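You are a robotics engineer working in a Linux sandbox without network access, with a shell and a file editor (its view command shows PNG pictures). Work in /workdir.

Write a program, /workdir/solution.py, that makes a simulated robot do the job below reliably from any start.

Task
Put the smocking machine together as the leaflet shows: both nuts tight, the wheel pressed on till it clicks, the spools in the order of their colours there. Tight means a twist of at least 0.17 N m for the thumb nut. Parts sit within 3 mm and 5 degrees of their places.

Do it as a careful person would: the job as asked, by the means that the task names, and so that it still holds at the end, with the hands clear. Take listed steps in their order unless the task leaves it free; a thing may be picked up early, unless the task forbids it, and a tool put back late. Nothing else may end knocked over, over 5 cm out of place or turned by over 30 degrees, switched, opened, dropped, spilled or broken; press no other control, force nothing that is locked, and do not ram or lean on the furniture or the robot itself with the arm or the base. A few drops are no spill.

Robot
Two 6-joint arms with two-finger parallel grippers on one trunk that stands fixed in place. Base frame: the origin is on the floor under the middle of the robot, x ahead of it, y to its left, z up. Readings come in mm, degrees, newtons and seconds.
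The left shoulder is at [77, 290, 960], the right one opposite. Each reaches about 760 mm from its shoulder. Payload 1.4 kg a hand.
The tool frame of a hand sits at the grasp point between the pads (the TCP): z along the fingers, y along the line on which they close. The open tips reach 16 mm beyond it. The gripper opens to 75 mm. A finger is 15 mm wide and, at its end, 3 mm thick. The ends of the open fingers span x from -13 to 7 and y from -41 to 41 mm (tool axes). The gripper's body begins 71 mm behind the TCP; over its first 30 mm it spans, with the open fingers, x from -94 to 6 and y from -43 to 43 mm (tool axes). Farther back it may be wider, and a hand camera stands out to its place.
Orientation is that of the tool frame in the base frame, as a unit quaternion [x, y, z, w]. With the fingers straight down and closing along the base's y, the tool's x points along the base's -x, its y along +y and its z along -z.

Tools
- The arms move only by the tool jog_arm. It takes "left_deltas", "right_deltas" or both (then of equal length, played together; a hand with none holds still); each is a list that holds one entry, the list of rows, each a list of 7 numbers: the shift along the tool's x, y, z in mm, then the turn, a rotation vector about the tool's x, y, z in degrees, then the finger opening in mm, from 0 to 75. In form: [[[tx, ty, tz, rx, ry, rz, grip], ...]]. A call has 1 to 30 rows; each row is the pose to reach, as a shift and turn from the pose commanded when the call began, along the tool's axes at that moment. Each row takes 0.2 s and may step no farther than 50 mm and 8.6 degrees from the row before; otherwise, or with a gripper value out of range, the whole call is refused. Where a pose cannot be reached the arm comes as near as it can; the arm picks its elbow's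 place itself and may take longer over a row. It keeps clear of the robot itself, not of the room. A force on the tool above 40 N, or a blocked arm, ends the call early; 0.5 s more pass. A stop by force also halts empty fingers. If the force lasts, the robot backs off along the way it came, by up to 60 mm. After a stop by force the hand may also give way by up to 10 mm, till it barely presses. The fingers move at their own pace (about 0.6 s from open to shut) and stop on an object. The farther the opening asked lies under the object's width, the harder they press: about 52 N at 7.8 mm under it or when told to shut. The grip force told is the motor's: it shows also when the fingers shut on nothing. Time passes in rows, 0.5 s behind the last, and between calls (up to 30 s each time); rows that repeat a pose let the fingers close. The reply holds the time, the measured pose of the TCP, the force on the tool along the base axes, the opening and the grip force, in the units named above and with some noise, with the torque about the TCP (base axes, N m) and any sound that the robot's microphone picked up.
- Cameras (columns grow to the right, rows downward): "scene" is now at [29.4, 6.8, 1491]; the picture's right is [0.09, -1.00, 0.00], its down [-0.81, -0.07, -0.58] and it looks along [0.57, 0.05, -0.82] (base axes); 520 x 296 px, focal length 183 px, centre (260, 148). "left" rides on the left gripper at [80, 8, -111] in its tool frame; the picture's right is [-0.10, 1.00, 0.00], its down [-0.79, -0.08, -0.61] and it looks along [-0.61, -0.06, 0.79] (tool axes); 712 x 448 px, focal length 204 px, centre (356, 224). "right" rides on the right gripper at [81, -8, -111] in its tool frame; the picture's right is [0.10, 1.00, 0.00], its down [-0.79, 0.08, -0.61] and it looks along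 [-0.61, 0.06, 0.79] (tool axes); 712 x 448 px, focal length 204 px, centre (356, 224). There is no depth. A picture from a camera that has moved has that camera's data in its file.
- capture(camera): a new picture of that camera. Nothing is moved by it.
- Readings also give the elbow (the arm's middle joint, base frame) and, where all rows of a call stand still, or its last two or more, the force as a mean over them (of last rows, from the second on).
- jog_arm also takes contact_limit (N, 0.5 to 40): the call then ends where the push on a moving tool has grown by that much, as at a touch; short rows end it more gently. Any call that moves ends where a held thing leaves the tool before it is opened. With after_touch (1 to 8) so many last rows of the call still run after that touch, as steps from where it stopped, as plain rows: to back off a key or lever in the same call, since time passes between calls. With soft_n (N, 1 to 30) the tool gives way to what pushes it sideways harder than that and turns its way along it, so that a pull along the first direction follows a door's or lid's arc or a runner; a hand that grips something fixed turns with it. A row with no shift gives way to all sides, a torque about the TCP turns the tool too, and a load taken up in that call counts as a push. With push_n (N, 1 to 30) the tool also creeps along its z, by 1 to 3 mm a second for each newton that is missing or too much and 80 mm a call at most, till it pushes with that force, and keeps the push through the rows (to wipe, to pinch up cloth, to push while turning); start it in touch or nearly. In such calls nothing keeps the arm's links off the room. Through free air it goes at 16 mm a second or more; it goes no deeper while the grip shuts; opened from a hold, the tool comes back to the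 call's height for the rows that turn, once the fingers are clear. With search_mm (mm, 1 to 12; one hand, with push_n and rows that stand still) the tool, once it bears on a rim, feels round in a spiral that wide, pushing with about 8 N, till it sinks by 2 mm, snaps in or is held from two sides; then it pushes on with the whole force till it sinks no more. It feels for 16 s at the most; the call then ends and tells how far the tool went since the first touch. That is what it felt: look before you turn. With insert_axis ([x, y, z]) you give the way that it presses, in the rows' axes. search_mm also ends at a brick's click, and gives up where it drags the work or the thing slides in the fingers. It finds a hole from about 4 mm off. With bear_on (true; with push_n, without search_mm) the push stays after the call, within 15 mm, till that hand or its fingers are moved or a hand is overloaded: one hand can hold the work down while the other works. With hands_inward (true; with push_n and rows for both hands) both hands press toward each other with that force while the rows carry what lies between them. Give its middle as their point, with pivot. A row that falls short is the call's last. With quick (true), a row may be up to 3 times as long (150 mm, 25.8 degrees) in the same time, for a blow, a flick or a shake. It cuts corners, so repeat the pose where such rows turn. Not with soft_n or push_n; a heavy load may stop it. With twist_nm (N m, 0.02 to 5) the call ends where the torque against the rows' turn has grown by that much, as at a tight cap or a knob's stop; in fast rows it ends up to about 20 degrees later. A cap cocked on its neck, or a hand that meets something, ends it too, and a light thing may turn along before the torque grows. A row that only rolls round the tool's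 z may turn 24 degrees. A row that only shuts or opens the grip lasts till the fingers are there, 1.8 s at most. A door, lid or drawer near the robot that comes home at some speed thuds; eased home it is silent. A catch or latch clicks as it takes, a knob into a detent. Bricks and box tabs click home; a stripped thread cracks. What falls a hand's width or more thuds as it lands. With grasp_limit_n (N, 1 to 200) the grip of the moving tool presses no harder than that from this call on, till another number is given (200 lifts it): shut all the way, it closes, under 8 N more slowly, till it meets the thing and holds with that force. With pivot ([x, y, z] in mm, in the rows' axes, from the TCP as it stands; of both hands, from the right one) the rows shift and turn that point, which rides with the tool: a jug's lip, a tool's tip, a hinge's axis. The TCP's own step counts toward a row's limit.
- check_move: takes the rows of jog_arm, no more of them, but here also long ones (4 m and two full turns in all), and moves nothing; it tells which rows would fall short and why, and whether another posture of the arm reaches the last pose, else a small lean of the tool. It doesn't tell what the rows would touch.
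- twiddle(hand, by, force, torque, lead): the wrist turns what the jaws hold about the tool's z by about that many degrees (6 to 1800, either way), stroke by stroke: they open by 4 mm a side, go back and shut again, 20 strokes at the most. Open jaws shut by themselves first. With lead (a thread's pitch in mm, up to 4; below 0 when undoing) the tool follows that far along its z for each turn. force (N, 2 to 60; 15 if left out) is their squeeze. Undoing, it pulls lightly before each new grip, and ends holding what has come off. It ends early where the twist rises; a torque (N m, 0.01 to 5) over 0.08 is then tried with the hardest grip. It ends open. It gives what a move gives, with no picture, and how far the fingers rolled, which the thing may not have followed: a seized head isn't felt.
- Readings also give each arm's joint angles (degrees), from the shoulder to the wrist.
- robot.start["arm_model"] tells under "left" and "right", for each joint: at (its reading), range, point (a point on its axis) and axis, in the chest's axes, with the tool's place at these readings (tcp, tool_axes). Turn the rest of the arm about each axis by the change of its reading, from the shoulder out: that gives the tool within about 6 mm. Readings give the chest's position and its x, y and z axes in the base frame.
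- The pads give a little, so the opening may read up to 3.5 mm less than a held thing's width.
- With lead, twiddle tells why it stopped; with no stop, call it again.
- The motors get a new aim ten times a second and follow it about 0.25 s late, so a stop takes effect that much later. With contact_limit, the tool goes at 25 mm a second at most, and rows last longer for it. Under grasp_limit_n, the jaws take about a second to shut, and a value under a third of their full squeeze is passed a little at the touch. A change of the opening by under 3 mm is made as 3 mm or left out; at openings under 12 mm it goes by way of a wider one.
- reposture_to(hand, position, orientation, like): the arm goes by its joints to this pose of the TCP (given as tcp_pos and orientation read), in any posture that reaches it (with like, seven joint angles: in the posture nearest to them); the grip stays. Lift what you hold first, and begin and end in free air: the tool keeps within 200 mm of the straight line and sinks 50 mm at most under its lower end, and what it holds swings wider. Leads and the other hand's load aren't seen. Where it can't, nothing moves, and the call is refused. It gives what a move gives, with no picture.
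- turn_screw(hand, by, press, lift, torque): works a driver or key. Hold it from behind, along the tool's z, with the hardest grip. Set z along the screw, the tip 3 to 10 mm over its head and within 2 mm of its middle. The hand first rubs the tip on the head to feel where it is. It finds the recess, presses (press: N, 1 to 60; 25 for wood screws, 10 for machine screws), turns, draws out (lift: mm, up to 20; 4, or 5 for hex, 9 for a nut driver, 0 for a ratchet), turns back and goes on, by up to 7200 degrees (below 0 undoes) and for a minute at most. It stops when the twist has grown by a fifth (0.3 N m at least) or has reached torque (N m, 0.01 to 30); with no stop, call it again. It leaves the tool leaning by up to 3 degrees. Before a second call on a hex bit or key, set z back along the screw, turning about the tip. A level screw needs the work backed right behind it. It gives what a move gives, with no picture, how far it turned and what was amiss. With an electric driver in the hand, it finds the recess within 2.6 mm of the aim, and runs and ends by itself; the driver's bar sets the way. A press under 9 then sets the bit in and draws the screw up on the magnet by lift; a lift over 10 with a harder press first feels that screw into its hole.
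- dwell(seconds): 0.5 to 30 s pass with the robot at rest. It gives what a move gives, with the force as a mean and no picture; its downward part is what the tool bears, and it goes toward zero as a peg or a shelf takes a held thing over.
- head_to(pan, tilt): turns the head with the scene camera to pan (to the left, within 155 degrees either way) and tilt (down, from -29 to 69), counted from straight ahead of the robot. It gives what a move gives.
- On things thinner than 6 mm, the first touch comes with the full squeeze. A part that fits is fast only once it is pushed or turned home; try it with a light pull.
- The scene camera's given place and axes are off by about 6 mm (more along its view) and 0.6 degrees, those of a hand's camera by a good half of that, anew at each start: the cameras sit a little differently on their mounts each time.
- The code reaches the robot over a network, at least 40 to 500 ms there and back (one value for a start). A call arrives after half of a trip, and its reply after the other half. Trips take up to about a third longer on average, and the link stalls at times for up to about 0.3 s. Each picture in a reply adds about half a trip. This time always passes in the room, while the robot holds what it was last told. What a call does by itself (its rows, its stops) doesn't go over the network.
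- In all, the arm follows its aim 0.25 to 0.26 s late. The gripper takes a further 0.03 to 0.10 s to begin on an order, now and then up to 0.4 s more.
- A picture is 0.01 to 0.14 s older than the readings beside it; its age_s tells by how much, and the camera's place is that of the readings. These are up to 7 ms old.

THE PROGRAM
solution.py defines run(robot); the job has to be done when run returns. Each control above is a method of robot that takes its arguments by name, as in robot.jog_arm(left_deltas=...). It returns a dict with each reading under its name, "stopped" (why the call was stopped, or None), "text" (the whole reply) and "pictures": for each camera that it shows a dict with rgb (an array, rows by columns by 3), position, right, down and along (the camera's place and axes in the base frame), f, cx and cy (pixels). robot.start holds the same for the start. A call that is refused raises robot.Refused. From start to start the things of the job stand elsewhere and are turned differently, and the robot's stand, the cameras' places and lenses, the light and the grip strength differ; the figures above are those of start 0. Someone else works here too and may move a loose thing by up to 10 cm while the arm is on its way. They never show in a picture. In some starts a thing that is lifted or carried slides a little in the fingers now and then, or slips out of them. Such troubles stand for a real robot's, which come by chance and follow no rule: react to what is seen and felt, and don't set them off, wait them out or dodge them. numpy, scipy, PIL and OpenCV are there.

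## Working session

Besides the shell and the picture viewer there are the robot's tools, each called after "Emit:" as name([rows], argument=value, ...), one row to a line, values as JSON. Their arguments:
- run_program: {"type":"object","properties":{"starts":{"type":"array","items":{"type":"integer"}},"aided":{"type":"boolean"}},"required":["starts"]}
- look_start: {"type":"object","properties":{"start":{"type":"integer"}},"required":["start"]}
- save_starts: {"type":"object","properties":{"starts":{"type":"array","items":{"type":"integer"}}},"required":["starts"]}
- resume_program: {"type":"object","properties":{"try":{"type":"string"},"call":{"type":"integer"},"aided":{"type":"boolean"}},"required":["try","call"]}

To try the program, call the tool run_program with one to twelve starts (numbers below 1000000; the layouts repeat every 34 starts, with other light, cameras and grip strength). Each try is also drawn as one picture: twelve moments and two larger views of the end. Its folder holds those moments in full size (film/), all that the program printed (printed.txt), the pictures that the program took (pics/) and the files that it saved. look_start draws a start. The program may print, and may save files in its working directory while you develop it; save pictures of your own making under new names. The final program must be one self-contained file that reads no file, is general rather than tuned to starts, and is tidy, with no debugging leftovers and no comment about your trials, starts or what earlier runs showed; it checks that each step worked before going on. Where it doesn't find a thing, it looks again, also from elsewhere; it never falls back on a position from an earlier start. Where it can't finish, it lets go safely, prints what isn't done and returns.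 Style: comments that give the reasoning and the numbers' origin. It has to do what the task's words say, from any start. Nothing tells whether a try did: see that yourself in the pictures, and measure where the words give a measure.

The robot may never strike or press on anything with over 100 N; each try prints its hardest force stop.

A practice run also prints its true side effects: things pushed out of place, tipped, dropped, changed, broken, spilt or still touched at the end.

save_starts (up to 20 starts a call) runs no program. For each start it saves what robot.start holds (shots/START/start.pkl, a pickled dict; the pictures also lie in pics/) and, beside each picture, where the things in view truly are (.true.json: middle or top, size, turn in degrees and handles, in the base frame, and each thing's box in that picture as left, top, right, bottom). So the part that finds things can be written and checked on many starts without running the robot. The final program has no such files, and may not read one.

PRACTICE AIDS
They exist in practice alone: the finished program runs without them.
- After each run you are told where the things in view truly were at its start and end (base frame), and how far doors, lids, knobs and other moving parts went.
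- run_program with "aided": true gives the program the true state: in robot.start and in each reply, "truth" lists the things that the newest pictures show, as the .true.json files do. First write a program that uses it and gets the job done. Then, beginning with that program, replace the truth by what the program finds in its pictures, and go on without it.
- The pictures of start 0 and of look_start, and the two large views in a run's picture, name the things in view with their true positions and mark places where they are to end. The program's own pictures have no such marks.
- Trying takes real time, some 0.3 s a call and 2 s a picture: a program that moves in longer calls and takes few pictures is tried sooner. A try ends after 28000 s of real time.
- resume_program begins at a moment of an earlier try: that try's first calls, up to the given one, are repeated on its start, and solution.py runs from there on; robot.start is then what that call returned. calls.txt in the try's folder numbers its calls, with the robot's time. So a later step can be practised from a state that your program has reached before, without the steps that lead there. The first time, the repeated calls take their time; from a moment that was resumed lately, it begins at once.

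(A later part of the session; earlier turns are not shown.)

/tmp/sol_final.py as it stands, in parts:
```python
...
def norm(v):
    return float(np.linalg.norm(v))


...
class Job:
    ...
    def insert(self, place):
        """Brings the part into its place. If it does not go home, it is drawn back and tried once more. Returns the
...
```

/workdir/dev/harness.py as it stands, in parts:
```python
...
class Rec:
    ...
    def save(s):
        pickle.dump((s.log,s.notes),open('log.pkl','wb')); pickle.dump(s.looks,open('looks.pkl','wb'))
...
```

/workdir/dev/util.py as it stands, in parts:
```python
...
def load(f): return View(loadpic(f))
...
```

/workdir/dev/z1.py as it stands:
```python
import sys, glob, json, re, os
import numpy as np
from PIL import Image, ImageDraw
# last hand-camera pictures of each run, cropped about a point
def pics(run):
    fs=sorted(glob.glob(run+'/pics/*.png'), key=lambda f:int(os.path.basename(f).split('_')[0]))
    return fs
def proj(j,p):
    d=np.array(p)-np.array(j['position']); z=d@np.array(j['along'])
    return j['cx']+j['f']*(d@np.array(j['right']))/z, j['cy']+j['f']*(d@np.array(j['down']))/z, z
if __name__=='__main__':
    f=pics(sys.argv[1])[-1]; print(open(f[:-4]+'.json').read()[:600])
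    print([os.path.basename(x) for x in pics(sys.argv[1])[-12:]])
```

View /workdir/runs/040_start364/film.png

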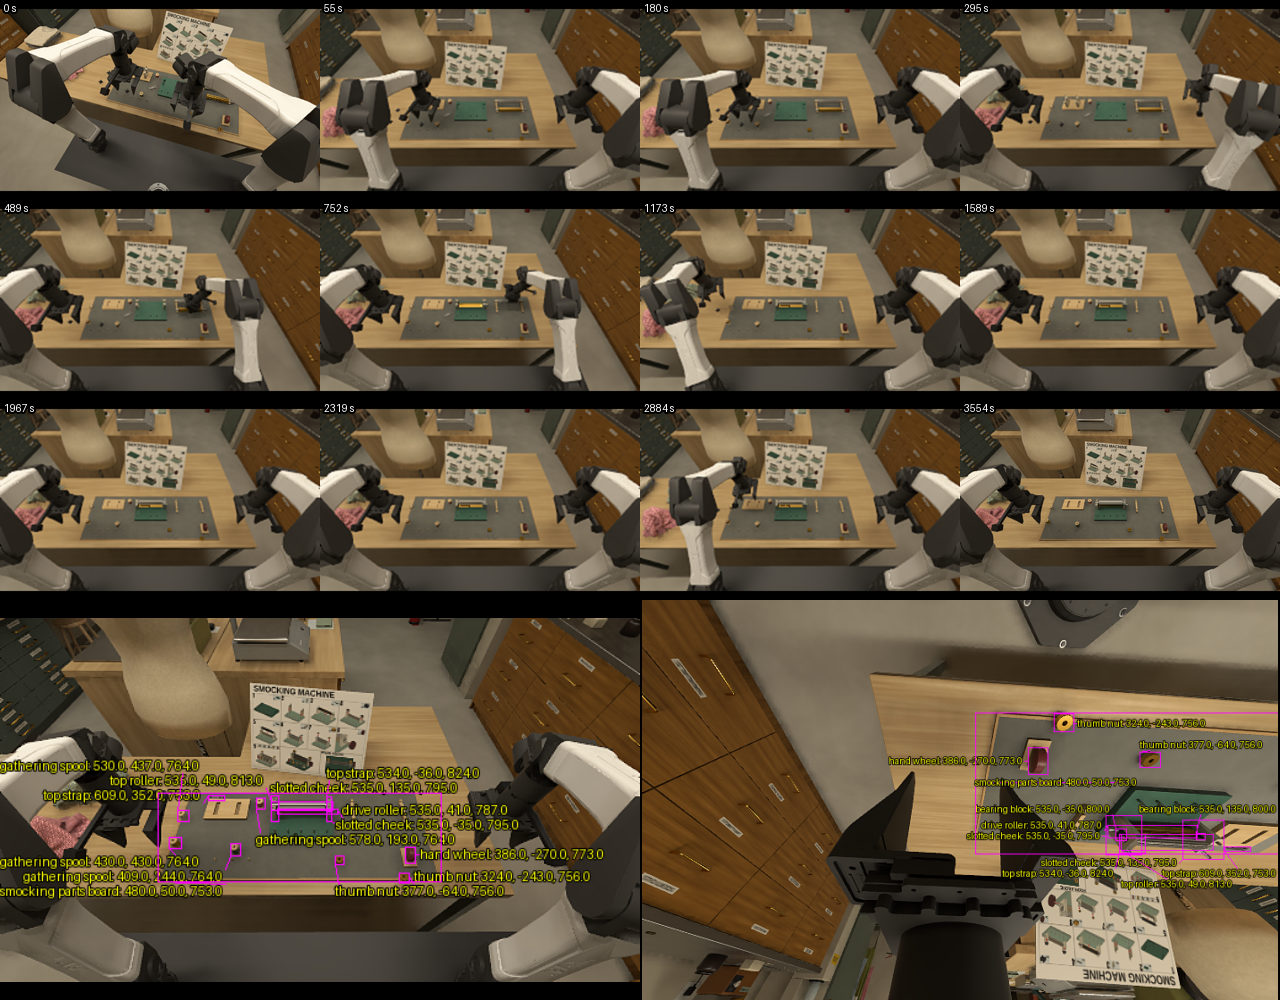

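```bash
cd /workdir; cat > dev/z5.py <<'E'
import sys, glob, json, os
import numpy as np
from PIL import Image, ImageDraw
sys.path.insert(0,'dev')
from z1 import pics, proj
run=sys.argv[1]; p=np.array(eval(sys.argv[2]),float); lo,hi=int(sys.argv[3]),int(sys.argv[4]); R=float(sys.argv[5]) if len(sys.argv)>5 else 70
c=[]
for f in pics(run):
    k=int(os.path.basename(f).split('_')[0])
    if 'scene' in f or not lo<=k<=hi: continue
    j=json.load(open(f[:-4]+'.json')); u,v,z=proj(j,p)
    if z>40 and 10<u<700 and 10<v<440 and np.linalg.norm(np.array(j['position'])-p)<float(sys.argv[6] if len(sys.argv)>6 else 330): c.append((f,u,v,z,j['f']))
print(len(c))
if len(c)>24: c=[c[int(i)] for i in np.linspace(0,len(c)-1,24)]
W=Image.new('RGB',(1560,260*((len(c)+5)//6)))
for i,(f,u,v,z,fo) in enumerate(c):
    r=R*fo/z
    im=Image.open(f).convert('RGB').crop((int(u-r),int(v-r),int(u+r),int(v+r))).resize((260,260),Image.LANCZOS).rotate(180)
    ImageDraw.Draw(im).text((4,4),f'{os.path.basename(f)} z{z:.0f}',fill=(255,255,0)); W.paste(im,(i%6*260,i//6*260))
W.save('/tmp/spot.png')
E
python dev/z5.py runs/040_start364 "(609,352,753)" 0 900; cat src/e_find.py
```

```text
86
from e_view import *
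# ----------------------------------------------------------------------------
# Finding parts: patches that stand out from the surface under them, then the kind and pose that explain their edges
# ----------------------------------------------------------------------------

TABLE_TOP = np.array([[-228.0, -590.0], [300.0, 650.0]])  # where parts are looked for: the free part of the table


def paint(labels, view, corners, value):
    """Fills the outline of a convex body into a picture of labels."""
    local = apply(inv(view.T), corners)
    front, behind = local[local[:, 2] >= 5], local[local[:, 2] < 5]
    if len(front):  # what lies behind the camera is cut off
        cuts = [a + (b - a) * (a[2] - 5) / (a[2] - b[2]) for a in front for b in behind]
        local = np.vstack([front] + cuts)
        uv = view.centre + view.f * local[:, :2] / local[:, 2:]
        cv2.fillConvexPoly(labels, cv2.convexHull(np.round(uv).astype(np.int32)), value)


def surfaces(view, world):
    """For each pixel the number of the bare surface that it should show (1 table, 2 mat, ...), else 0."""
    labels = np.zeros(view.size[::-1], np.uint8)
    paint(labels, view, box_corners((*TABLE_TOP[0] + 2, TABLE), (*TABLE_TOP[1], TABLE)), 1)
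    floors = world.floors()
    for number, (solid, T) in enumerate(floors, 2):
        lo, hi = solid.corners.min(0), solid.corners.max(0)
        inset = 5.5 if number == 2 else 1.0  # the mat has a wooden rim
        paint(labels, view, apply(T, solid.corners), 0)
        paint(labels, view, apply(T, box_corners((*lo[:2] + inset, hi[2]), (*hi[:2] - inset, hi[2]))), number)
    for shape, T in world.bodies() + [(s, view.T @ T) for s, T in view.riders]:
        for solid in shape.solids:
            if not any(solid is floor for floor, _ in floors):
                paint(labels, view, apply(T, solid.corners), 0)
    kernel = np.ones((5, 5), np.uint8)
    return np.where(cv2.erode(labels, kernel) == cv2.dilate(labels, kernel), labels, 0)


def oddness(view, world):
    """For each pixel whether it differs from the surface round it: from -1 (no) to 1 (yes), 0 where there is no telling."""
    labels = surfaces(view, world)
    tone, odd = view.tone * np.float32([1, 2, 2]), np.zeros(labels.shape, np.float32)
    for number in np.unique(labels[labels > 0]):
        mine = labels == number
        usual = np.median(tone[mine], axis=0)
        for limit in (0.3, 0.15):  # wood grain and soft shadows stay under 0.15
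            weight = (mine * (0.01 + (np.linalg.norm(tone - usual, axis=2) < limit))).astype(np.float32)
            usual = cv2.blur(tone * weight[..., None], (61, 61)) / (cv2.blur(weight, (61, 61))[..., None] + 1e-6)
        odd[mine] = np.clip((np.linalg.norm(tone - usual, axis=2)[mine] - 0.18) / 0.1, -1, 1)
    return odd


def sharpness(view, points):
    """Pixels per mm at these points; 0 outside the picture."""
    uv, depth = view.project(points)
    return view.inside(uv, 6) * (depth > 20) * view.f / np.linalg.norm(points - view.T[:3, 3], axis=-1)


def patches(views, world):
    """Places where the views agree that something lies that is not known, the plainest first."""
    x, y = np.meshgrid(*[np.arange(lo, hi, 2.0) for lo, hi in TABLE_TOP.T], indexing="ij")
    grid = np.stack([x, y, x], -1)
    grid[..., 2] = world.level(grid) + 4
    bare = world.relief().height(grid, 0) < grid[..., 2]
    total, weights = 0, 0
    for view in views:
        view.odd = oddness(view, world)
        uv = view.project(grid)[0]
        weight = bare * sharpness(view, grid).clip(0, 1.5) ** 3
        total = total + weight * sample(np.maximum(view.odd, 0), uv)
        weights = weights + weight * sample(np.abs(view.odd), uv)
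    mean = cv2.GaussianBlur(total, (0, 0), 2.5) / (cv2.GaussianBlur(weights, (0, 0), 2.5) + 0.05)
    mean *= cv2.GaussianBlur(np.float32(bare), (0, 0), 2.5)
    patches.map = mean  # DEV
    peaks = (mean == cv2.dilate(mean, np.ones((5, 5)))) & (mean > 0.4)
    _, _, stats, middles = cv2.connectedComponentsWithStats(np.uint8(mean > 0.5))
    for column, row in middles[1:][stats[1:, cv2.CC_STAT_AREA] > 150]:  # a long part's peak may be far from its middle
        peaks[int(row), int(column)] = True
    return grid[peaks][distinct(mean[peaks], grid[peaks], 11, 30)] if peaks.any() else []


def best_views(views, point, others, count):
    """The views that show the surroundings of a point largest and least hidden."""
    near = point + box_corners((-9, -9, 0), (9, 9, 10))
    worth = np.array([(sharpness(v, near).clip(0, 1.3) * ~v.hidden(near, others)).mean() for v in views])
    return [views[k] for k in np.argsort(-worth)[:count] if worth[k] > max(0.3, 0.4 * worth.max())]


def close_up(view, spot, radius):
    """What lies round a spot, redrawn at one pixel a mm as if the camera looked straight at it."""
    eye = view.T[:3, 3]
    R = swing(view.T[:3, 2], spot - eye) @ view.T[:3, :3]
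    u, v = np.meshgrid(*[np.arange(-radius, radius) + 0.5] * 2)
    uv = view.project(spot + u[..., None] * R[:, 0] + v[..., None] * R[:, 1])[0]
    rgb = cv2.GaussianBlur(view.rgb, (0, 0), 0.35 * view.f / view.project(spot)[1])
    near = View(dict(rgb=sample(rgb, uv), position=eye, right=R[:, 0], down=R[:, 1], along=R[:, 2], f=norm(spot - eye), cx=radius, cy=radius))
    near.riders = [(shape, inv(near.T) @ view.T @ T) for shape, T in view.riders]
    near.odd = sample(view.odd, uv) * view.inside(uv)
    return near


def postures(kind, spot, world):
    """The ways in which a part may lie at a spot, as (pose, leaning). Next to a step it may lean on that, tipped
    over one of its own edges."""
    ways = circle(0 * Z, Z, 1.0, 24)[0]
    levels = world.level(spot + ways * 24)
    uphill, found = unit((levels - levels.mean()) @ ways), []
    for rest in kind.rests:
        period = 0 if kind.round and abs(rest[2, 2]) > 0.9 else 180 if len(kind.flips) > 1 else 360
        reach = np.linalg.norm((kind.corners @ rest.T)[:, :2], axis=1).max()
        for yaw in np.linspace(0, period, int(np.radians(period) * reach / 4.5) + 1, endpoint=False):
            R = rot(Z, yaw)
            found += [(kind.resting(R @ rest, *spot[:2], level), False) for level in np.unique(levels)]
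            for side, lean in itertools.product((R @ X, -R @ X, R @ Y, -R @ Y) if period else [uphill], (14, 30, 44)):
                if side @ uphill > 0.3:
                    found.append((kind.resting(rot(np.cross(side, Z), lean) @ R @ rest, *spot[:2], levels.min()), True))
    return found


def silhouette(view, shape, T):
    mask = np.zeros(view.size[::-1], np.uint8)
    for solid in shape.solids:
        paint(mask, view, apply(T, solid.corners), 1)
    return mask


def best_shift(views, kind, T, reach=16):
    """The score of the level shift of the pose T that agrees best with close-ups, and the shifted pose."""
    shifts = np.zeros(((reach + 1) ** 2, 3))
    shifts[:, :2], score = np.mgrid[-reach:reach + 1:2, -reach:reach + 1:2].reshape(2, -1).T, 0
    for view in views:
        points, tangents, weights = view.edges([(kind.shape, T)])
        uv, normal = view.normals(points, tangents)
        k = np.round(np.arctan2(normal[:, 1], normal[:, 0]) * DIRECTIONS / np.pi).astype(int) % DIRECTIONS
        moves = view.project(T[:3, 3] + shifts)[0] - view.project(T[:3, 3])[0]
        at = np.round(uv + moves[:, None]).clip(0, view.size - 1).astype(int)
        score = score + (view.edge_maps(1.4)[k, at[..., 1], at[..., 0]] - 0.07) @ weights
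        covered = cv2.matchTemplate(np.pad(view.odd, reach), np.float32(silhouette(view, kind.shape, T)), cv2.TM_CCORR)
        score = score + 0.02 * sample(covered, moves[None] + reach)[0]
    return score.max(), shifted(T, shifts[score.argmax()])


def resting_belief(leaning, doubt):
    """What is known of a part's pose before it is looked at: lying flat fixes its height and tilt."""
    return belief((doubt, doubt, 1.5 if leaning else 0.15), (6, 6, 2 * doubt) if leaning else (0.4, 0.4, 2 * doubt))


class Offer:
    """One explanation of a patch. Its score counts the pixels of edge that are found, less a third for each that
    should be, and a twentieth for each pixel of its area that stands out."""

    def __init__(self, views, kind, T, leaning, others):
        fit = fit_thing(views, kind.shape, T, T, resting_belief(leaning, 4), others, (3, 2, 1.3, 0.9))
        masks = [silhouette(view, kind.shape, fit.T) > 0 for view in views]
        covered = sum(view.odd[mask].sum() for view, mask in zip(views, masks))
        self.kind, self.T, self.leaning, self.share = kind, fit.T, leaning, fit.share
        self.odd = covered / max(sum(mask.sum() for mask in masks), 1)
        self.score = (fit.found - fit.visible / 3 + covered / 20) / len(views) * (0.9 if leaning else 1)

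    def rests(self, world, relief):
        """Whether a part can lie so: it touches what is under it, and is not inside anything but a thin peg."""
        cloud = apply(self.T, self.kind.cloud)
        above = cloud[:, 2] - relief.height(cloud, 0)
        if self.leaning:
            return (above < -2).mean() < 0.04 and (cloud[:, 2] - relief.height(cloud, 2))[cloud[:, 2] > cloud[:, 2].min() + 4].min() < 3
        return (above < -2).mean() < 0.08 and np.abs(world.level(self.T[:3, 3] + box_corners((-3, -3, 0), (3, 3, 0))) - cloud[:, 2].min()).min() < 1.5


def explain(views, world, spot, kinds):
    """What may lie at a spot, the best offer first."""
    others, relief = world.bodies(), world.relief()
    radius = int(max(np.linalg.norm(kind.corners, axis=1).max() for kind in kinds)) + 26
    views = [close_up(view, spot, radius) for view in best_views(views, spot, others, 4)]
    if not views:
        return []
    others = [(shape, T) for shape, T in others if any(norm(apply(T, s.middle) - spot) < s.radius + 120 for s in shape.solids)]
    guesses = [(*best_shift(views[:3], kind, T), kind, leaning) for kind in kinds for T, leaning in postures(kind, spot, world)]
    guesses.sort(key=lambda guess: -guess[0])
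    offers = [Offer(views, kind, T, leaning, others) for kind, leaning in itertools.product(kinds, (False, True))
              for score, T, *_ in [g for g in guesses if g[2] is kind and g[3] == leaning][:5] if score > max(0, 0.55 * guesses[0][0])]
    return sorted((offer for offer in offers if offer.rests(world, relief)), key=lambda offer: -offer.score)


def shade(view, points):
    """The logarithm of the red, green and blue at these points; the 8 keeps the grain of dark areas down."""
    return np.log(sample(view.rgb, view.project(points)[0][None])[0] + 8.0)


def thread_colour(views, world, spool):
    """The colour of a spool's thread. It is taken against the grey mat, since each camera has its own cast."""
    round_it = circle(0 * Z, Z, 1.0, 36)[0]
    normals = np.tile(round_it, (5, 1)) @ spool.T[:3, :3].T
    points = apply(spool.T, np.vstack([round_it * 11.2 + Z * z for z in (-8, -4, 0, 4, 8)]))
    colours = []
    for view in views:
        facing = (normals * unit(view.T[:3, 3] - points)).sum(1) * sharpness(view, points) > 0.25
        seen = points[facing & ~view.hidden(points, world.bodies())]
        mat = view.rgb[surfaces(view, world) == 2] if len(seen) else []
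        if len(mat) > 1000:
            colours.append(shade(view, seen) - np.log(np.median(mat, axis=0) + 8))
    return np.median(np.vstack(colours), axis=0) if colours else None


def check_loose(views, world):
    """Marks the loose parts as lost that the views should show well and don't. Returns them."""
    gone = []
    for thing in world.loose():
        others = world.bodies(but=thing)
        near = [view for view in best_views(views, thing.T[:3, 3], others, 3) if sharpness(view, thing.T[:3, 3]) > 0.6]
        if near:
            fit = fit_thing(near, thing.kind.shape, thing.T, thing.T, resting_belief(thing.leaning, 1.5), others, (2, 1.3, 0.9))
            if fit.visible > 70 and fit.share < 0.5: trace("  weak", thing.kind.name, thing.T[:3, 3], "%.2f %d" % (fit.share, fit.visible))  # DEV
            if fit.visible > 70 and fit.share < 0.3:
                gone.append(thing)
    for thing in gone:
        thing.lost = True
    return gone


def check_holders(views, world):
    """Looks for lost parts in the board's rack, cradle and stand."""
    for kind, T in HOLDERS:
        thing = next((t for t in world.lost() if t.kind is kind), None)
        if thing and all(norm(t.T[:3, 3] - T[:3, 3]) > 15 for t in world.loose()):
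            others = world.bodies()
            starts = [T @ pose(Z * slid) for slid in ((0, -6, 6, -12, 12) if kind in ROLLERS else (0,))]
            near = best_views(views, T[:3, 3], others, 4)
            fit = best_fit([fit_thing(near, kind.shape, start, start, belief((1, 1.5, 0.3), 0.5), others) for start in starts])
            trace("holder", kind.name, "%.2f %d" % (fit.share, fit.found), gap(fit.T, T))  # DEV
            if fit.share > 0.5 and fit.found > 100:
                thing.T, thing.lost, thing.leaning = fit.T, False, False


def place_lost(views, world):
    """Gives the lost parts their places, as far as the views show them. A part that is found hides its own patch
    and edges from the search for the next. Where the patch stands out well, fewer edges will do."""
    def accept(offer):
        mine = [t for t in world.lost() if t.kind is offer.kind]
        if mine and offer.rests(world, world.relief()):
            thing, others = min(mine, key=lambda t: 0 if t.T is None else norm(t.T[:3, 3] - offer.T[:3, 3])), world.bodies()
            thing.T = fit_thing(best_views(views, offer.T[:3, 3], others, 4), thing.kind.shape, offer.T, offer.T,
                                resting_belief(offer.leaning, 1.5), others, (1.5, 1, 0.8)).T
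            thing.lost, thing.leaning = False, offer.leaning
            found.append(thing)
            trace("found", thing.kind.name, thing.T[:3, 3], thing.T[2, :3], offer.leaning, "%d %.2f %.2f" % (offer.score, offer.share, offer.odd))  # DEV

    def taken(spot):
        return any(np.linalg.norm((apply(t.T, t.kind.cloud) - spot)[:, :2], axis=1).min() < 5 for t in found)

    check_holders(views, world)
    found, one_spool = [], sum(t.kind is SPOOL for t in world.lost()) == 1
    for least_score in (70, 45):  # a part's outline scores 55 or more, shadows and the board's corners under 45
        doubtful = []
        for spot in patches(views, world) if world.lost() else []:
            kinds = [kind for kind in PARTS if any(t.kind is kind for t in world.lost())]
            for offer in explain(views, world, spot, kinds)[:1] if kinds and not taken(spot) else []:
                if offer.score > 70 and offer.share > 0.6 and offer.odd > 0.5:
                    accept(offer)
                elif offer.score > least_score and offer.share + 0.18 * max(offer.odd, 0) > 0.5 and offer.odd > -0.1:
                    doubtful.append(offer)
        for offer in sorted(doubtful, key=lambda offer: -offer.score):
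            accept(offer)
    for thing in found:
        if thing.kind is SPOOL:
            colour = thread_colour(views, world, thing)
            thing.colour = thing.colour if one_spool and colour is None else colour
```

View /tmp/spot.png

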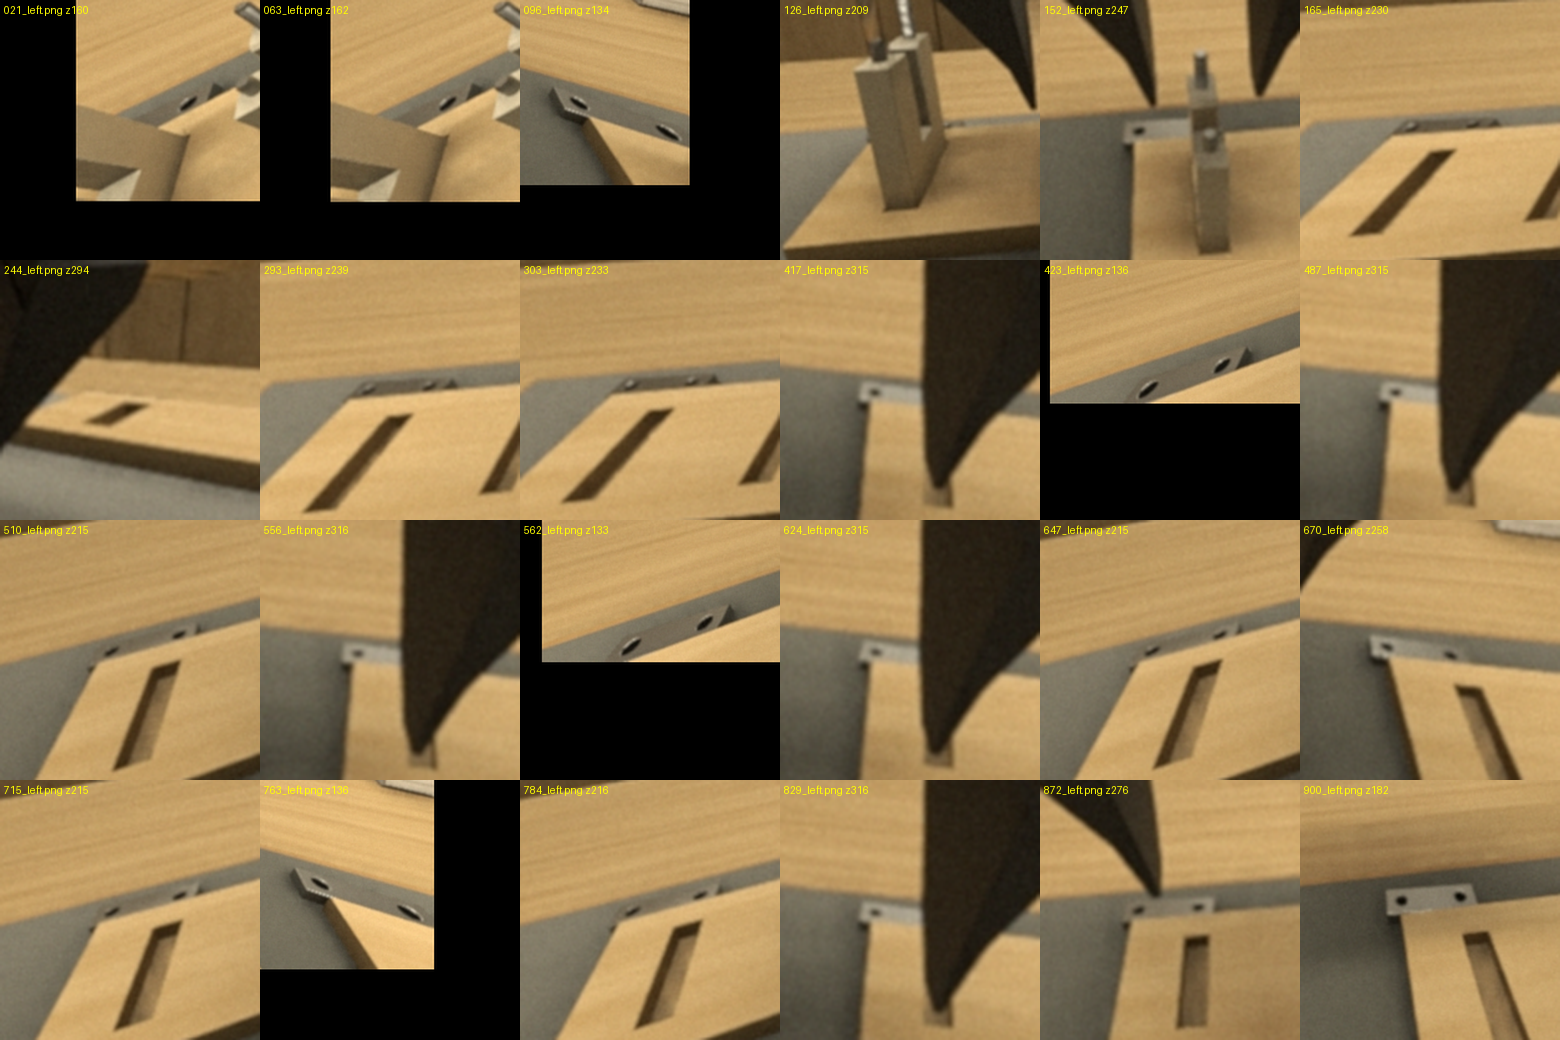

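```bash
cd /workdir; cp /tmp/spot.png /tmp/spot364.png; awk '{printf "%s:%s:%s ", $1,int($2),substr($4,1,1)}' runs/040_start374/calls.txt | cut -c1-200; echo; python dev/z5.py runs/040_start374 "(535,-185,800)" 130 480 60 260; cat src/k_seat.py
```

```text
1:3:j 2:7:j 3:8:h 4:8:c 5:17:j 6:18:j 7:19:c 8:20:j 9:20:c 10:22:j 11:22:c 12:24:j 13:24:c 14:30:j 15:30:c 16:36:j 17:36:c 18:40:j 19:40:c 20:44:j 21:44:c 22:47:j 23:48:c 24:51:j 25:51:c 26:56:j 27:58

95
from j_carry import *
# ----------------------------------------------------------------------------
# Fitting a part into its place
# ----------------------------------------------------------------------------

SLIDING = (*ROLLERS, WHEEL)  # these have some 3.6 mm of play to each side along their axis
# Where the tries at a rim are aimed, in mm along and across the camera's line of sight: one view tells least of distance.
AIMS = [(0, 0), (0, 0), (0, 0), (1.3, 0), (-1.3, 0), (0, 1.3), (0, -1.3), (2.6, 0), (-2.6, 0)]


class Place:
    """Where a part belongs, in the frame of the machine's base.
    way: the direction in which it goes in; rims: for each thing that it has to find its way into or onto, how far
    short of its pose it meets that, and how far short it has surely passed it; foot: the point of it that meets the
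    first rim, from the pose's origin; stir: the radius in which it feels for the way; short: how far short it stops
    until it is screwed or pressed home; force: the last push in N, each of which is a millimetre or two of the arm's give."""

    def __init__(self, name, kind, T, rims, foot, stir, way=-Z, short=0.0, force=3.0):
        self.name, self.kind, self.T, self.rims, self.foot, self.stir = name, kind, T, rims, T[:3, 3] + foot, stir
        self.way, self.short, self.force, self.entry = way, short, force, rims[0][0]
        self.thing, self.done, self.failures, self.trims = None, False, 0, 0

    def pose(self, world):
        """The part's pose once it is seated."""
        return shifted(world.base[1] @ self.T, -self.way * self.short)

    def screwed_on(self):
        """Whether its nut has gone down the thread by a turn or more."""
        return self.kind is NUT and self.thing is not None and self.thing.T[2, 3] < self.T[2, 3] + self.short - PITCH

    def station(self, world):
        # The wheel goes on sideways, where no hand has a stiff line; it is pushed by allowing for the wrist's give.
        # That is the right hand's work, for the left one has to back the machine up.
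        care, sides = (1.0, (-1,)) if self.kind is WHEEL else (4.0, (1, -1))
        return Station(self.kind, world.base[1] @ self.T, -self.way * (self.entry + 12), RELEASE_ROOM, care, sides=sides)


def places():
    """The leaflet's steps in their order. The heights follow from the parts' sizes: the drive roller lies on the
    bottom of the cheeks' slots, the blocks on its journals, the top roller on them, the straps on the cheeks.
    The top roller may hang on a block's flange, and a wheel that misses its spigot shoves the roller along, so these
    two have passed only when they are nearly home."""
    axle, top = CHEEK_FOOT + CHEEK_SLOT + JOURNAL, CHEEK_FOOT + CHEEK_HEIGHT

    def pair(kind, x, z, *rest, **more):
        return [Place("%s %s" % (name, kind.name), kind, pose((x, side * SLOT_Y, z)), *rest, **more)
                for name, side in (("right", -1), ("left", 1))]

    return [*pair(CHEEK, SLOT_X, CHEEK_FOOT, [(12, 9.5)], 0 * Z, 3),
            Place(DRIVE_ROLLER.name, DRIVE_ROLLER, pose((SLOT_X, 0, axle), LYING), [(35, 32.5)], 0 * Z, 0),
            *pair(BLOCK, SLOT_X, axle + 13, [(27, 24)], -7 * Z, 3),
            Place(TOP_ROLLER.name, TOP_ROLLER, pose((SLOT_X, 0, axle + 26), LYING), [(9, 2.2)], 0 * Z, 0),
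            *pair(STRAP, SLOT_X, top + 4.3, [(17.5, 14.5), (7.7, 5.8)], (STUD_X, 0, -4.3), 3),
            *pair(NUT, SLOT_X + STUD_X, top + 15.5, [(8.7, 7.7)], -6.7 * Z, 2.5, short=6.6, force=6.0),
            Place(WHEEL.name, WHEEL, pose((SLOT_X, -109.7, axle), LYING), [(10, 3.0)], 7 * Y, 2.5, way=Y, short=2.0),
            *[Place("spool %d from the left" % (k + 1), SPOOL, pose((PIN_X, y, BASE + 15)), [(22, 19.5)], -15 * Z, 2.5)
              for k, y in enumerate(PIN_Y)]]


class Seating:
    """The held part's way into its place. T is that likeness of the place's pose which suits the grasp."""

    def __init__(self, arm, place, T):
        self.arm, self.place, self.T, self.way, self.foot = arm, place, T, place.way, apply(inv(T), place.foot)
        self.lean, self.view = 0.0, None  # mm by which the top of the cheek under it is off to the left; the last view

    def target(self, short, offset=0 * Z):
        return shifted(self.arm.world.base[1] @ self.T, offset + Y * self.lean - self.way * short)

    def over(self, short, offset=0 * Z):
        return self.target(short, offset) @ inv(self.arm.grasp)

    def across(self, v):
        return v - self.way * (v @ self.way)

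    def miss(self, free=False, **options):
        """How far the part's foot is seen to be short of its place, and how far aside."""
        seen, self.view = check_hold(self.arm, free, **options)
        if not self.view.base_seen:
            raise Trouble("the machine's base is not to be seen")
        miss = apply(seen, self.foot) - apply(self.target(0), self.foot)
        return -miss @ self.way, self.across(miss)

    def beside(self, left, aside):
        """Whether a nut that is seen so has sunk beside its stud, where it gets 3 mm lower than on it. One view tells
        little of distance, so a miss along the line of sight counts less."""
        ray = unit(self.place.foot - (self.arm.tool() @ self.arm.mount)[:3, 3])
        miss = aside + Z * min(left - self.place.short, 0)
        return self.place.kind is NUT and norm(miss - 0.45 * ray * (miss @ ray)) > 2.4

    def seen_lean(self):
        """How far the last view shows the top of the cheek under the part to be off to the left."""
        arm, place = self.arm, self.place
        if place.kind not in (BLOCK, STRAP, NUT):
            return 0.0
        held = [(place.kind.shape, arm.tool() @ arm.grasp)]
        top = tipped([self.view], arm.world, pose(apply(arm.world.base[1], place.foot) + Z * place.entry), held)
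        return apply(inv(arm.world.base[1]), top[:3, 3])[1] - place.foot[1]

    def check_room(self, short):
        """If the part has slid or turned in the fingers, the hand has to make up for that, and may not be able to."""
        arm, place = self.arm, self.place
        planned, left = spare(arm.joints(np.array([self.target(short) @ place.kind.grasps[arm.hold], self.over(short)])))
        room = HAND_CLOUD.clearance(arm.world.relief(), self.over(place.short), arm.width)
        trace("  room %.1f %.1f %.1f" % (planned, left, room))  # DEV
        if left < np.clip(planned - 8, -1, 5) or room < -2.5:
            raise Trouble("the %s has slid too far in the fingers" % place.kind.name)

    def hover(self, offset, failures):
        """Comes to rest just short of the first rim. A part that bears on a cheek drags it along instead of sliding
        on it, and may leave it tipped; so a block, which has a millimetre to spare, is aimed with more care. After two
        failures, even a faint sign that the part has slid in the fingers is believed."""
        arm, place = self.arm, self.place
        for _ in range(2):
            tool = self.over(place.entry + 3.5, offset)
            arm.slide(tool, 4.0)
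            arm.settle(tool, 1.5 if place.kind is BLOCK or not place.stir else 2.8, apply(arm.grasp, self.foot))
            self.miss(free=True, margin=0.12 if failures < 2 else 0.04)
            if failures:
                self.check_room(place.entry)
            lean = self.seen_lean()
            if abs(lean - self.lean) < 1.2:
                break
            self.lean = lean

    def pass_rim(self, rim, passed):
        """Each try scatters by a millimetre or two. What the misses have in common is allowed for in the next."""
        arm, place, errors = self.arm, self.place, []
        along = unit(self.across((arm.tool() @ arm.mount)[:3, 3] - place.foot))
        for aim in AIMS:
            offset = aim @ np.array([along, np.cross(self.way, along)]) - sum(errors, 0 * Z) / (len(errors) + 0.6)
            if rim == place.entry:
                self.hover(offset, len(errors))
            else:
                arm.slide(self.over(rim + 3.5, offset), 4.0)
                self.miss()
            push(arm, self.target(passed - 1.5, offset), self.foot, 3.0, place.stir, self.way)
            left, aside = self.miss()
            trace("  rim", rim, offset, "%.1f" % left, arm.force, aside, self.lean)  # DEV
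            if left < passed and not self.beside(left, aside):
                return left
            dragged = Y * (self.seen_lean() - self.lean)  # the miss counts from where the cheek has got to under the push
            trace("  dragged", dragged)  # DEV
            errors.append((aside - dragged - offset).clip(-5, 5))
        raise Trouble("the %s does not go in" % place.kind.name)

    def go_home(self, left):
        """Pushes on by 12 mm at a time, so that a jam meets no more than some 25 N. A part that stops for good just
        short of its place may only have slid in the fingers; that is for the look after letting go to tell."""
        place, stalls, self.lean = self.place, 0, 0.0  # on its way down it sets the cheek upright
        while stalls < 4:
            if stalls > 1:  # lets a wedged part come free
                self.arm.slide(self.over(left + 3), 4.0)
            push(self.arm, self.target(max(left - 12, place.short)), self.foot, place.force, max(place.stir, 1.5) if stalls else 0, self.way)
            before, left = left, self.miss()[0]
            trace("  seat", "%.1f" % left, self.arm.force)  # DEV
            stalls += left > before - 3
            if left < place.short + (4.5 if stalls > 2 and not place.short else 1.5):
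                return
        raise Trouble("the %s jams" % place.kind.name)

    def enter(self):
        arm, place = self.arm, self.place
        arm.travel(arm.joints(self.over(place.entry + 12)).clip(*JOINT_RANGE.T))
        self.miss(free=True)
        self.check_room(0)
        self.go_home([self.pass_rim(*rim) for rim in place.rims][-1])

    def withdraw(self):
        """Draws the part back out of whatever it has entered."""
        ahead = apply(self.target(0), self.foot) - apply(self.arm.tool() @ self.arm.grasp, self.foot)
        if ahead @ self.way < self.place.entry + 6 and norm(self.across(ahead)) < 15:
            self.arm.escape(self.over(self.place.entry + 8))


def centre_roller(arm, place):
    """Slides a roller to the middle of its play, held by itself or by its wheel. Its friction takes 2 to 3 N, which
    is more than 5 mm of the arm's give, so the push grows until it follows."""
    force = 0.0
    for _ in range(8):
        T = check_hold(arm, free=False)[0]
        miss = apply(inv(arm.world.base[1]), T[:3, 3])[1] - place.T[1, 3]
        trace("  roller off %.1f %.1f" % (miss, force))  # DEV
        if abs(miss) < 0.9:
            break
        force = force * (force * miss > 0) + np.sign(miss) * np.clip(0.35 * abs(miss), 0.7, 1.4)
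        way = -arm.world.base[1][:3, 1] * np.sign(miss)
        push(arm, shifted(T, way * abs(miss)), 0 * Z, abs(force), way=way)
    if force:
        arm.send(arm.ease())


def near_enough(kind, T, home):
    """The task's 3 mm and 5 degrees, less a little for the error of seeing. The play along an axis is seen to apart."""
    miss = gap(T, home)
    miss[1] /= 4 if kind in SLIDING else 1
    miss[3:] -= kind.round * home[:3, 2] * (miss[3:] @ home[:3, 2])
    return norm(miss[:3]) < 2.8 and norm(miss[3:]) < 4.5


def fit_fitted(views, world, thing, covered=True):
    """Measures a fitted part. A light one may hang higher than it should, unless later parts cover it."""
    others = world.bodies(but=thing)
    views = best_views(views, apply(thing.T, thing.kind.corners.mean(0)), [], 3)
    shifts = (3.5 * Y, -3.5 * Y) if thing.kind in SLIDING else () if covered or thing.kind.weight > 0.5 else (4 * Z, 8 * Z)
    starts = [thing.T] + [shifted(thing.T, shift) for shift in shifts]
    # A roller's flutes would fit its outline at any height, so it is taken to lie in its bearings.
    information = belief((0.1, 1.5, 0.1), 0.05) if thing.kind in ROLLERS else belief((1.5, 1.5, 1), 2)
    fits = [fit_thing(views, thing.kind.shape, T, T, information, others) for T in starts]
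    fit = fits[0] if thing.kind not in SLIDING and fits[0].share > max(f.share for f in fits) - 0.08 else max(fits, key=lambda f: f.share)
    trace("sits", thing.kind.name, "%.2f %d" % (fit.share, fit.visible), gap(fit.T, thing.T), np.array([f.share for f in fits]), thing.T[:3, 3])  # DEV
    return fit


def sits(views, world, thing, covered=False):
    """Whether the views show a fitted part in its place; None if they show too little of it."""
    fit = fit_fitted(views, world, thing, covered)
    return bool(fit.share > 0.45 and near_enough(thing.kind, fit.T, thing.T)) if fit.visible > GLIMPSE else None


def tipped(views, world, T, held=()):
    """Where the pose T on a cheek has got to if that is tipped in its slot. The cheek, its block and its strap are
    measured as one."""
    side = (inv(world.base[1]) @ T)[1, 3]
    mine = [t for t in world.things if t.fitted and t.kind in (CHEEK, BLOCK, STRAP) and (inv(world.base[1]) @ t.T)[1, 3] * side > 0]
    foot, shape = next(t.T for t in mine if t.kind is CHEEK), Shape()
    for thing in mine:
        shape.add(thing.kind.shape, inv(foot) @ thing.T)
    others = [world.board, world.base, *held] + [t.body for t in world.things if not (t.lost or t.held or t in mine)]
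    # It tips over a corner of its foot, 25 mm from the middle, or sideways within the slot's play.
    starts = [nudge(foot, np.array([0, 0, 0.44 * abs(ahead), aside, ahead, 0])) for ahead in (0, -4, 4, -8, 8) for aside in (0, -3, 3)]
    views = best_views(views, T[:3, 3], [], 3)
    fit = best_fit([fit_thing(views, shape, start, start, belief(0.25, (2, 2, 0.5)), others, (2, 1.4, 1, 0.8)) for start in starts])
    trace("tipped", T[1, 3], "%.2f %d" % (fit.share, fit.visible), gap(fit.T, foot), gap(fit.T @ inv(foot) @ T, T)[:3])  # DEV
    return fit.T @ inv(foot) @ T if fit.share > 0.45 and fit.visible > 5 * GLIMPSE else T


def find_hanging(views, world, place, thing):
    """Looks for a part in its place, or hanging askew over it; if it is not there, it is lost."""
    others, home = world.bodies(but=thing), place.pose(world)
    tilts = np.array([0 * X, X, -X, Y, -Y]) * 12
    starts = [nudge(home, np.r_[-place.way * short, tilt]) for short in (0, 5, 10, 16, 23) for tilt in tilts]
    fit = best_fit([fit_thing(views, thing.kind.shape, T, T, belief(3, 8), others, (4, 2.5, 1.5, 1, 0.8)) for T in starts])
    trace("hanging", thing.kind.name, "%.2f %d" % (fit.share, fit.visible), gap(fit.T, home))  # DEV
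    thing.lost = fit.share < 0.58 or fit.found < 80
    # At the axle's height a wheel can only be on its spigot, from which it can't be lifted.
    on_spigot = thing.kind is WHEEL and abs(fit.T[2, 3] - home[2, 3]) < 3
    thing.fitted = not thing.lost and (on_spigot or near_enough(thing.kind, fit.T, home))
    if not thing.lost:
        thing.T, thing.leaning = home if thing.fitted and not on_spigot else fit.T, not thing.fitted
    place.thing, place.done = thing if thing.fitted else None, False
```

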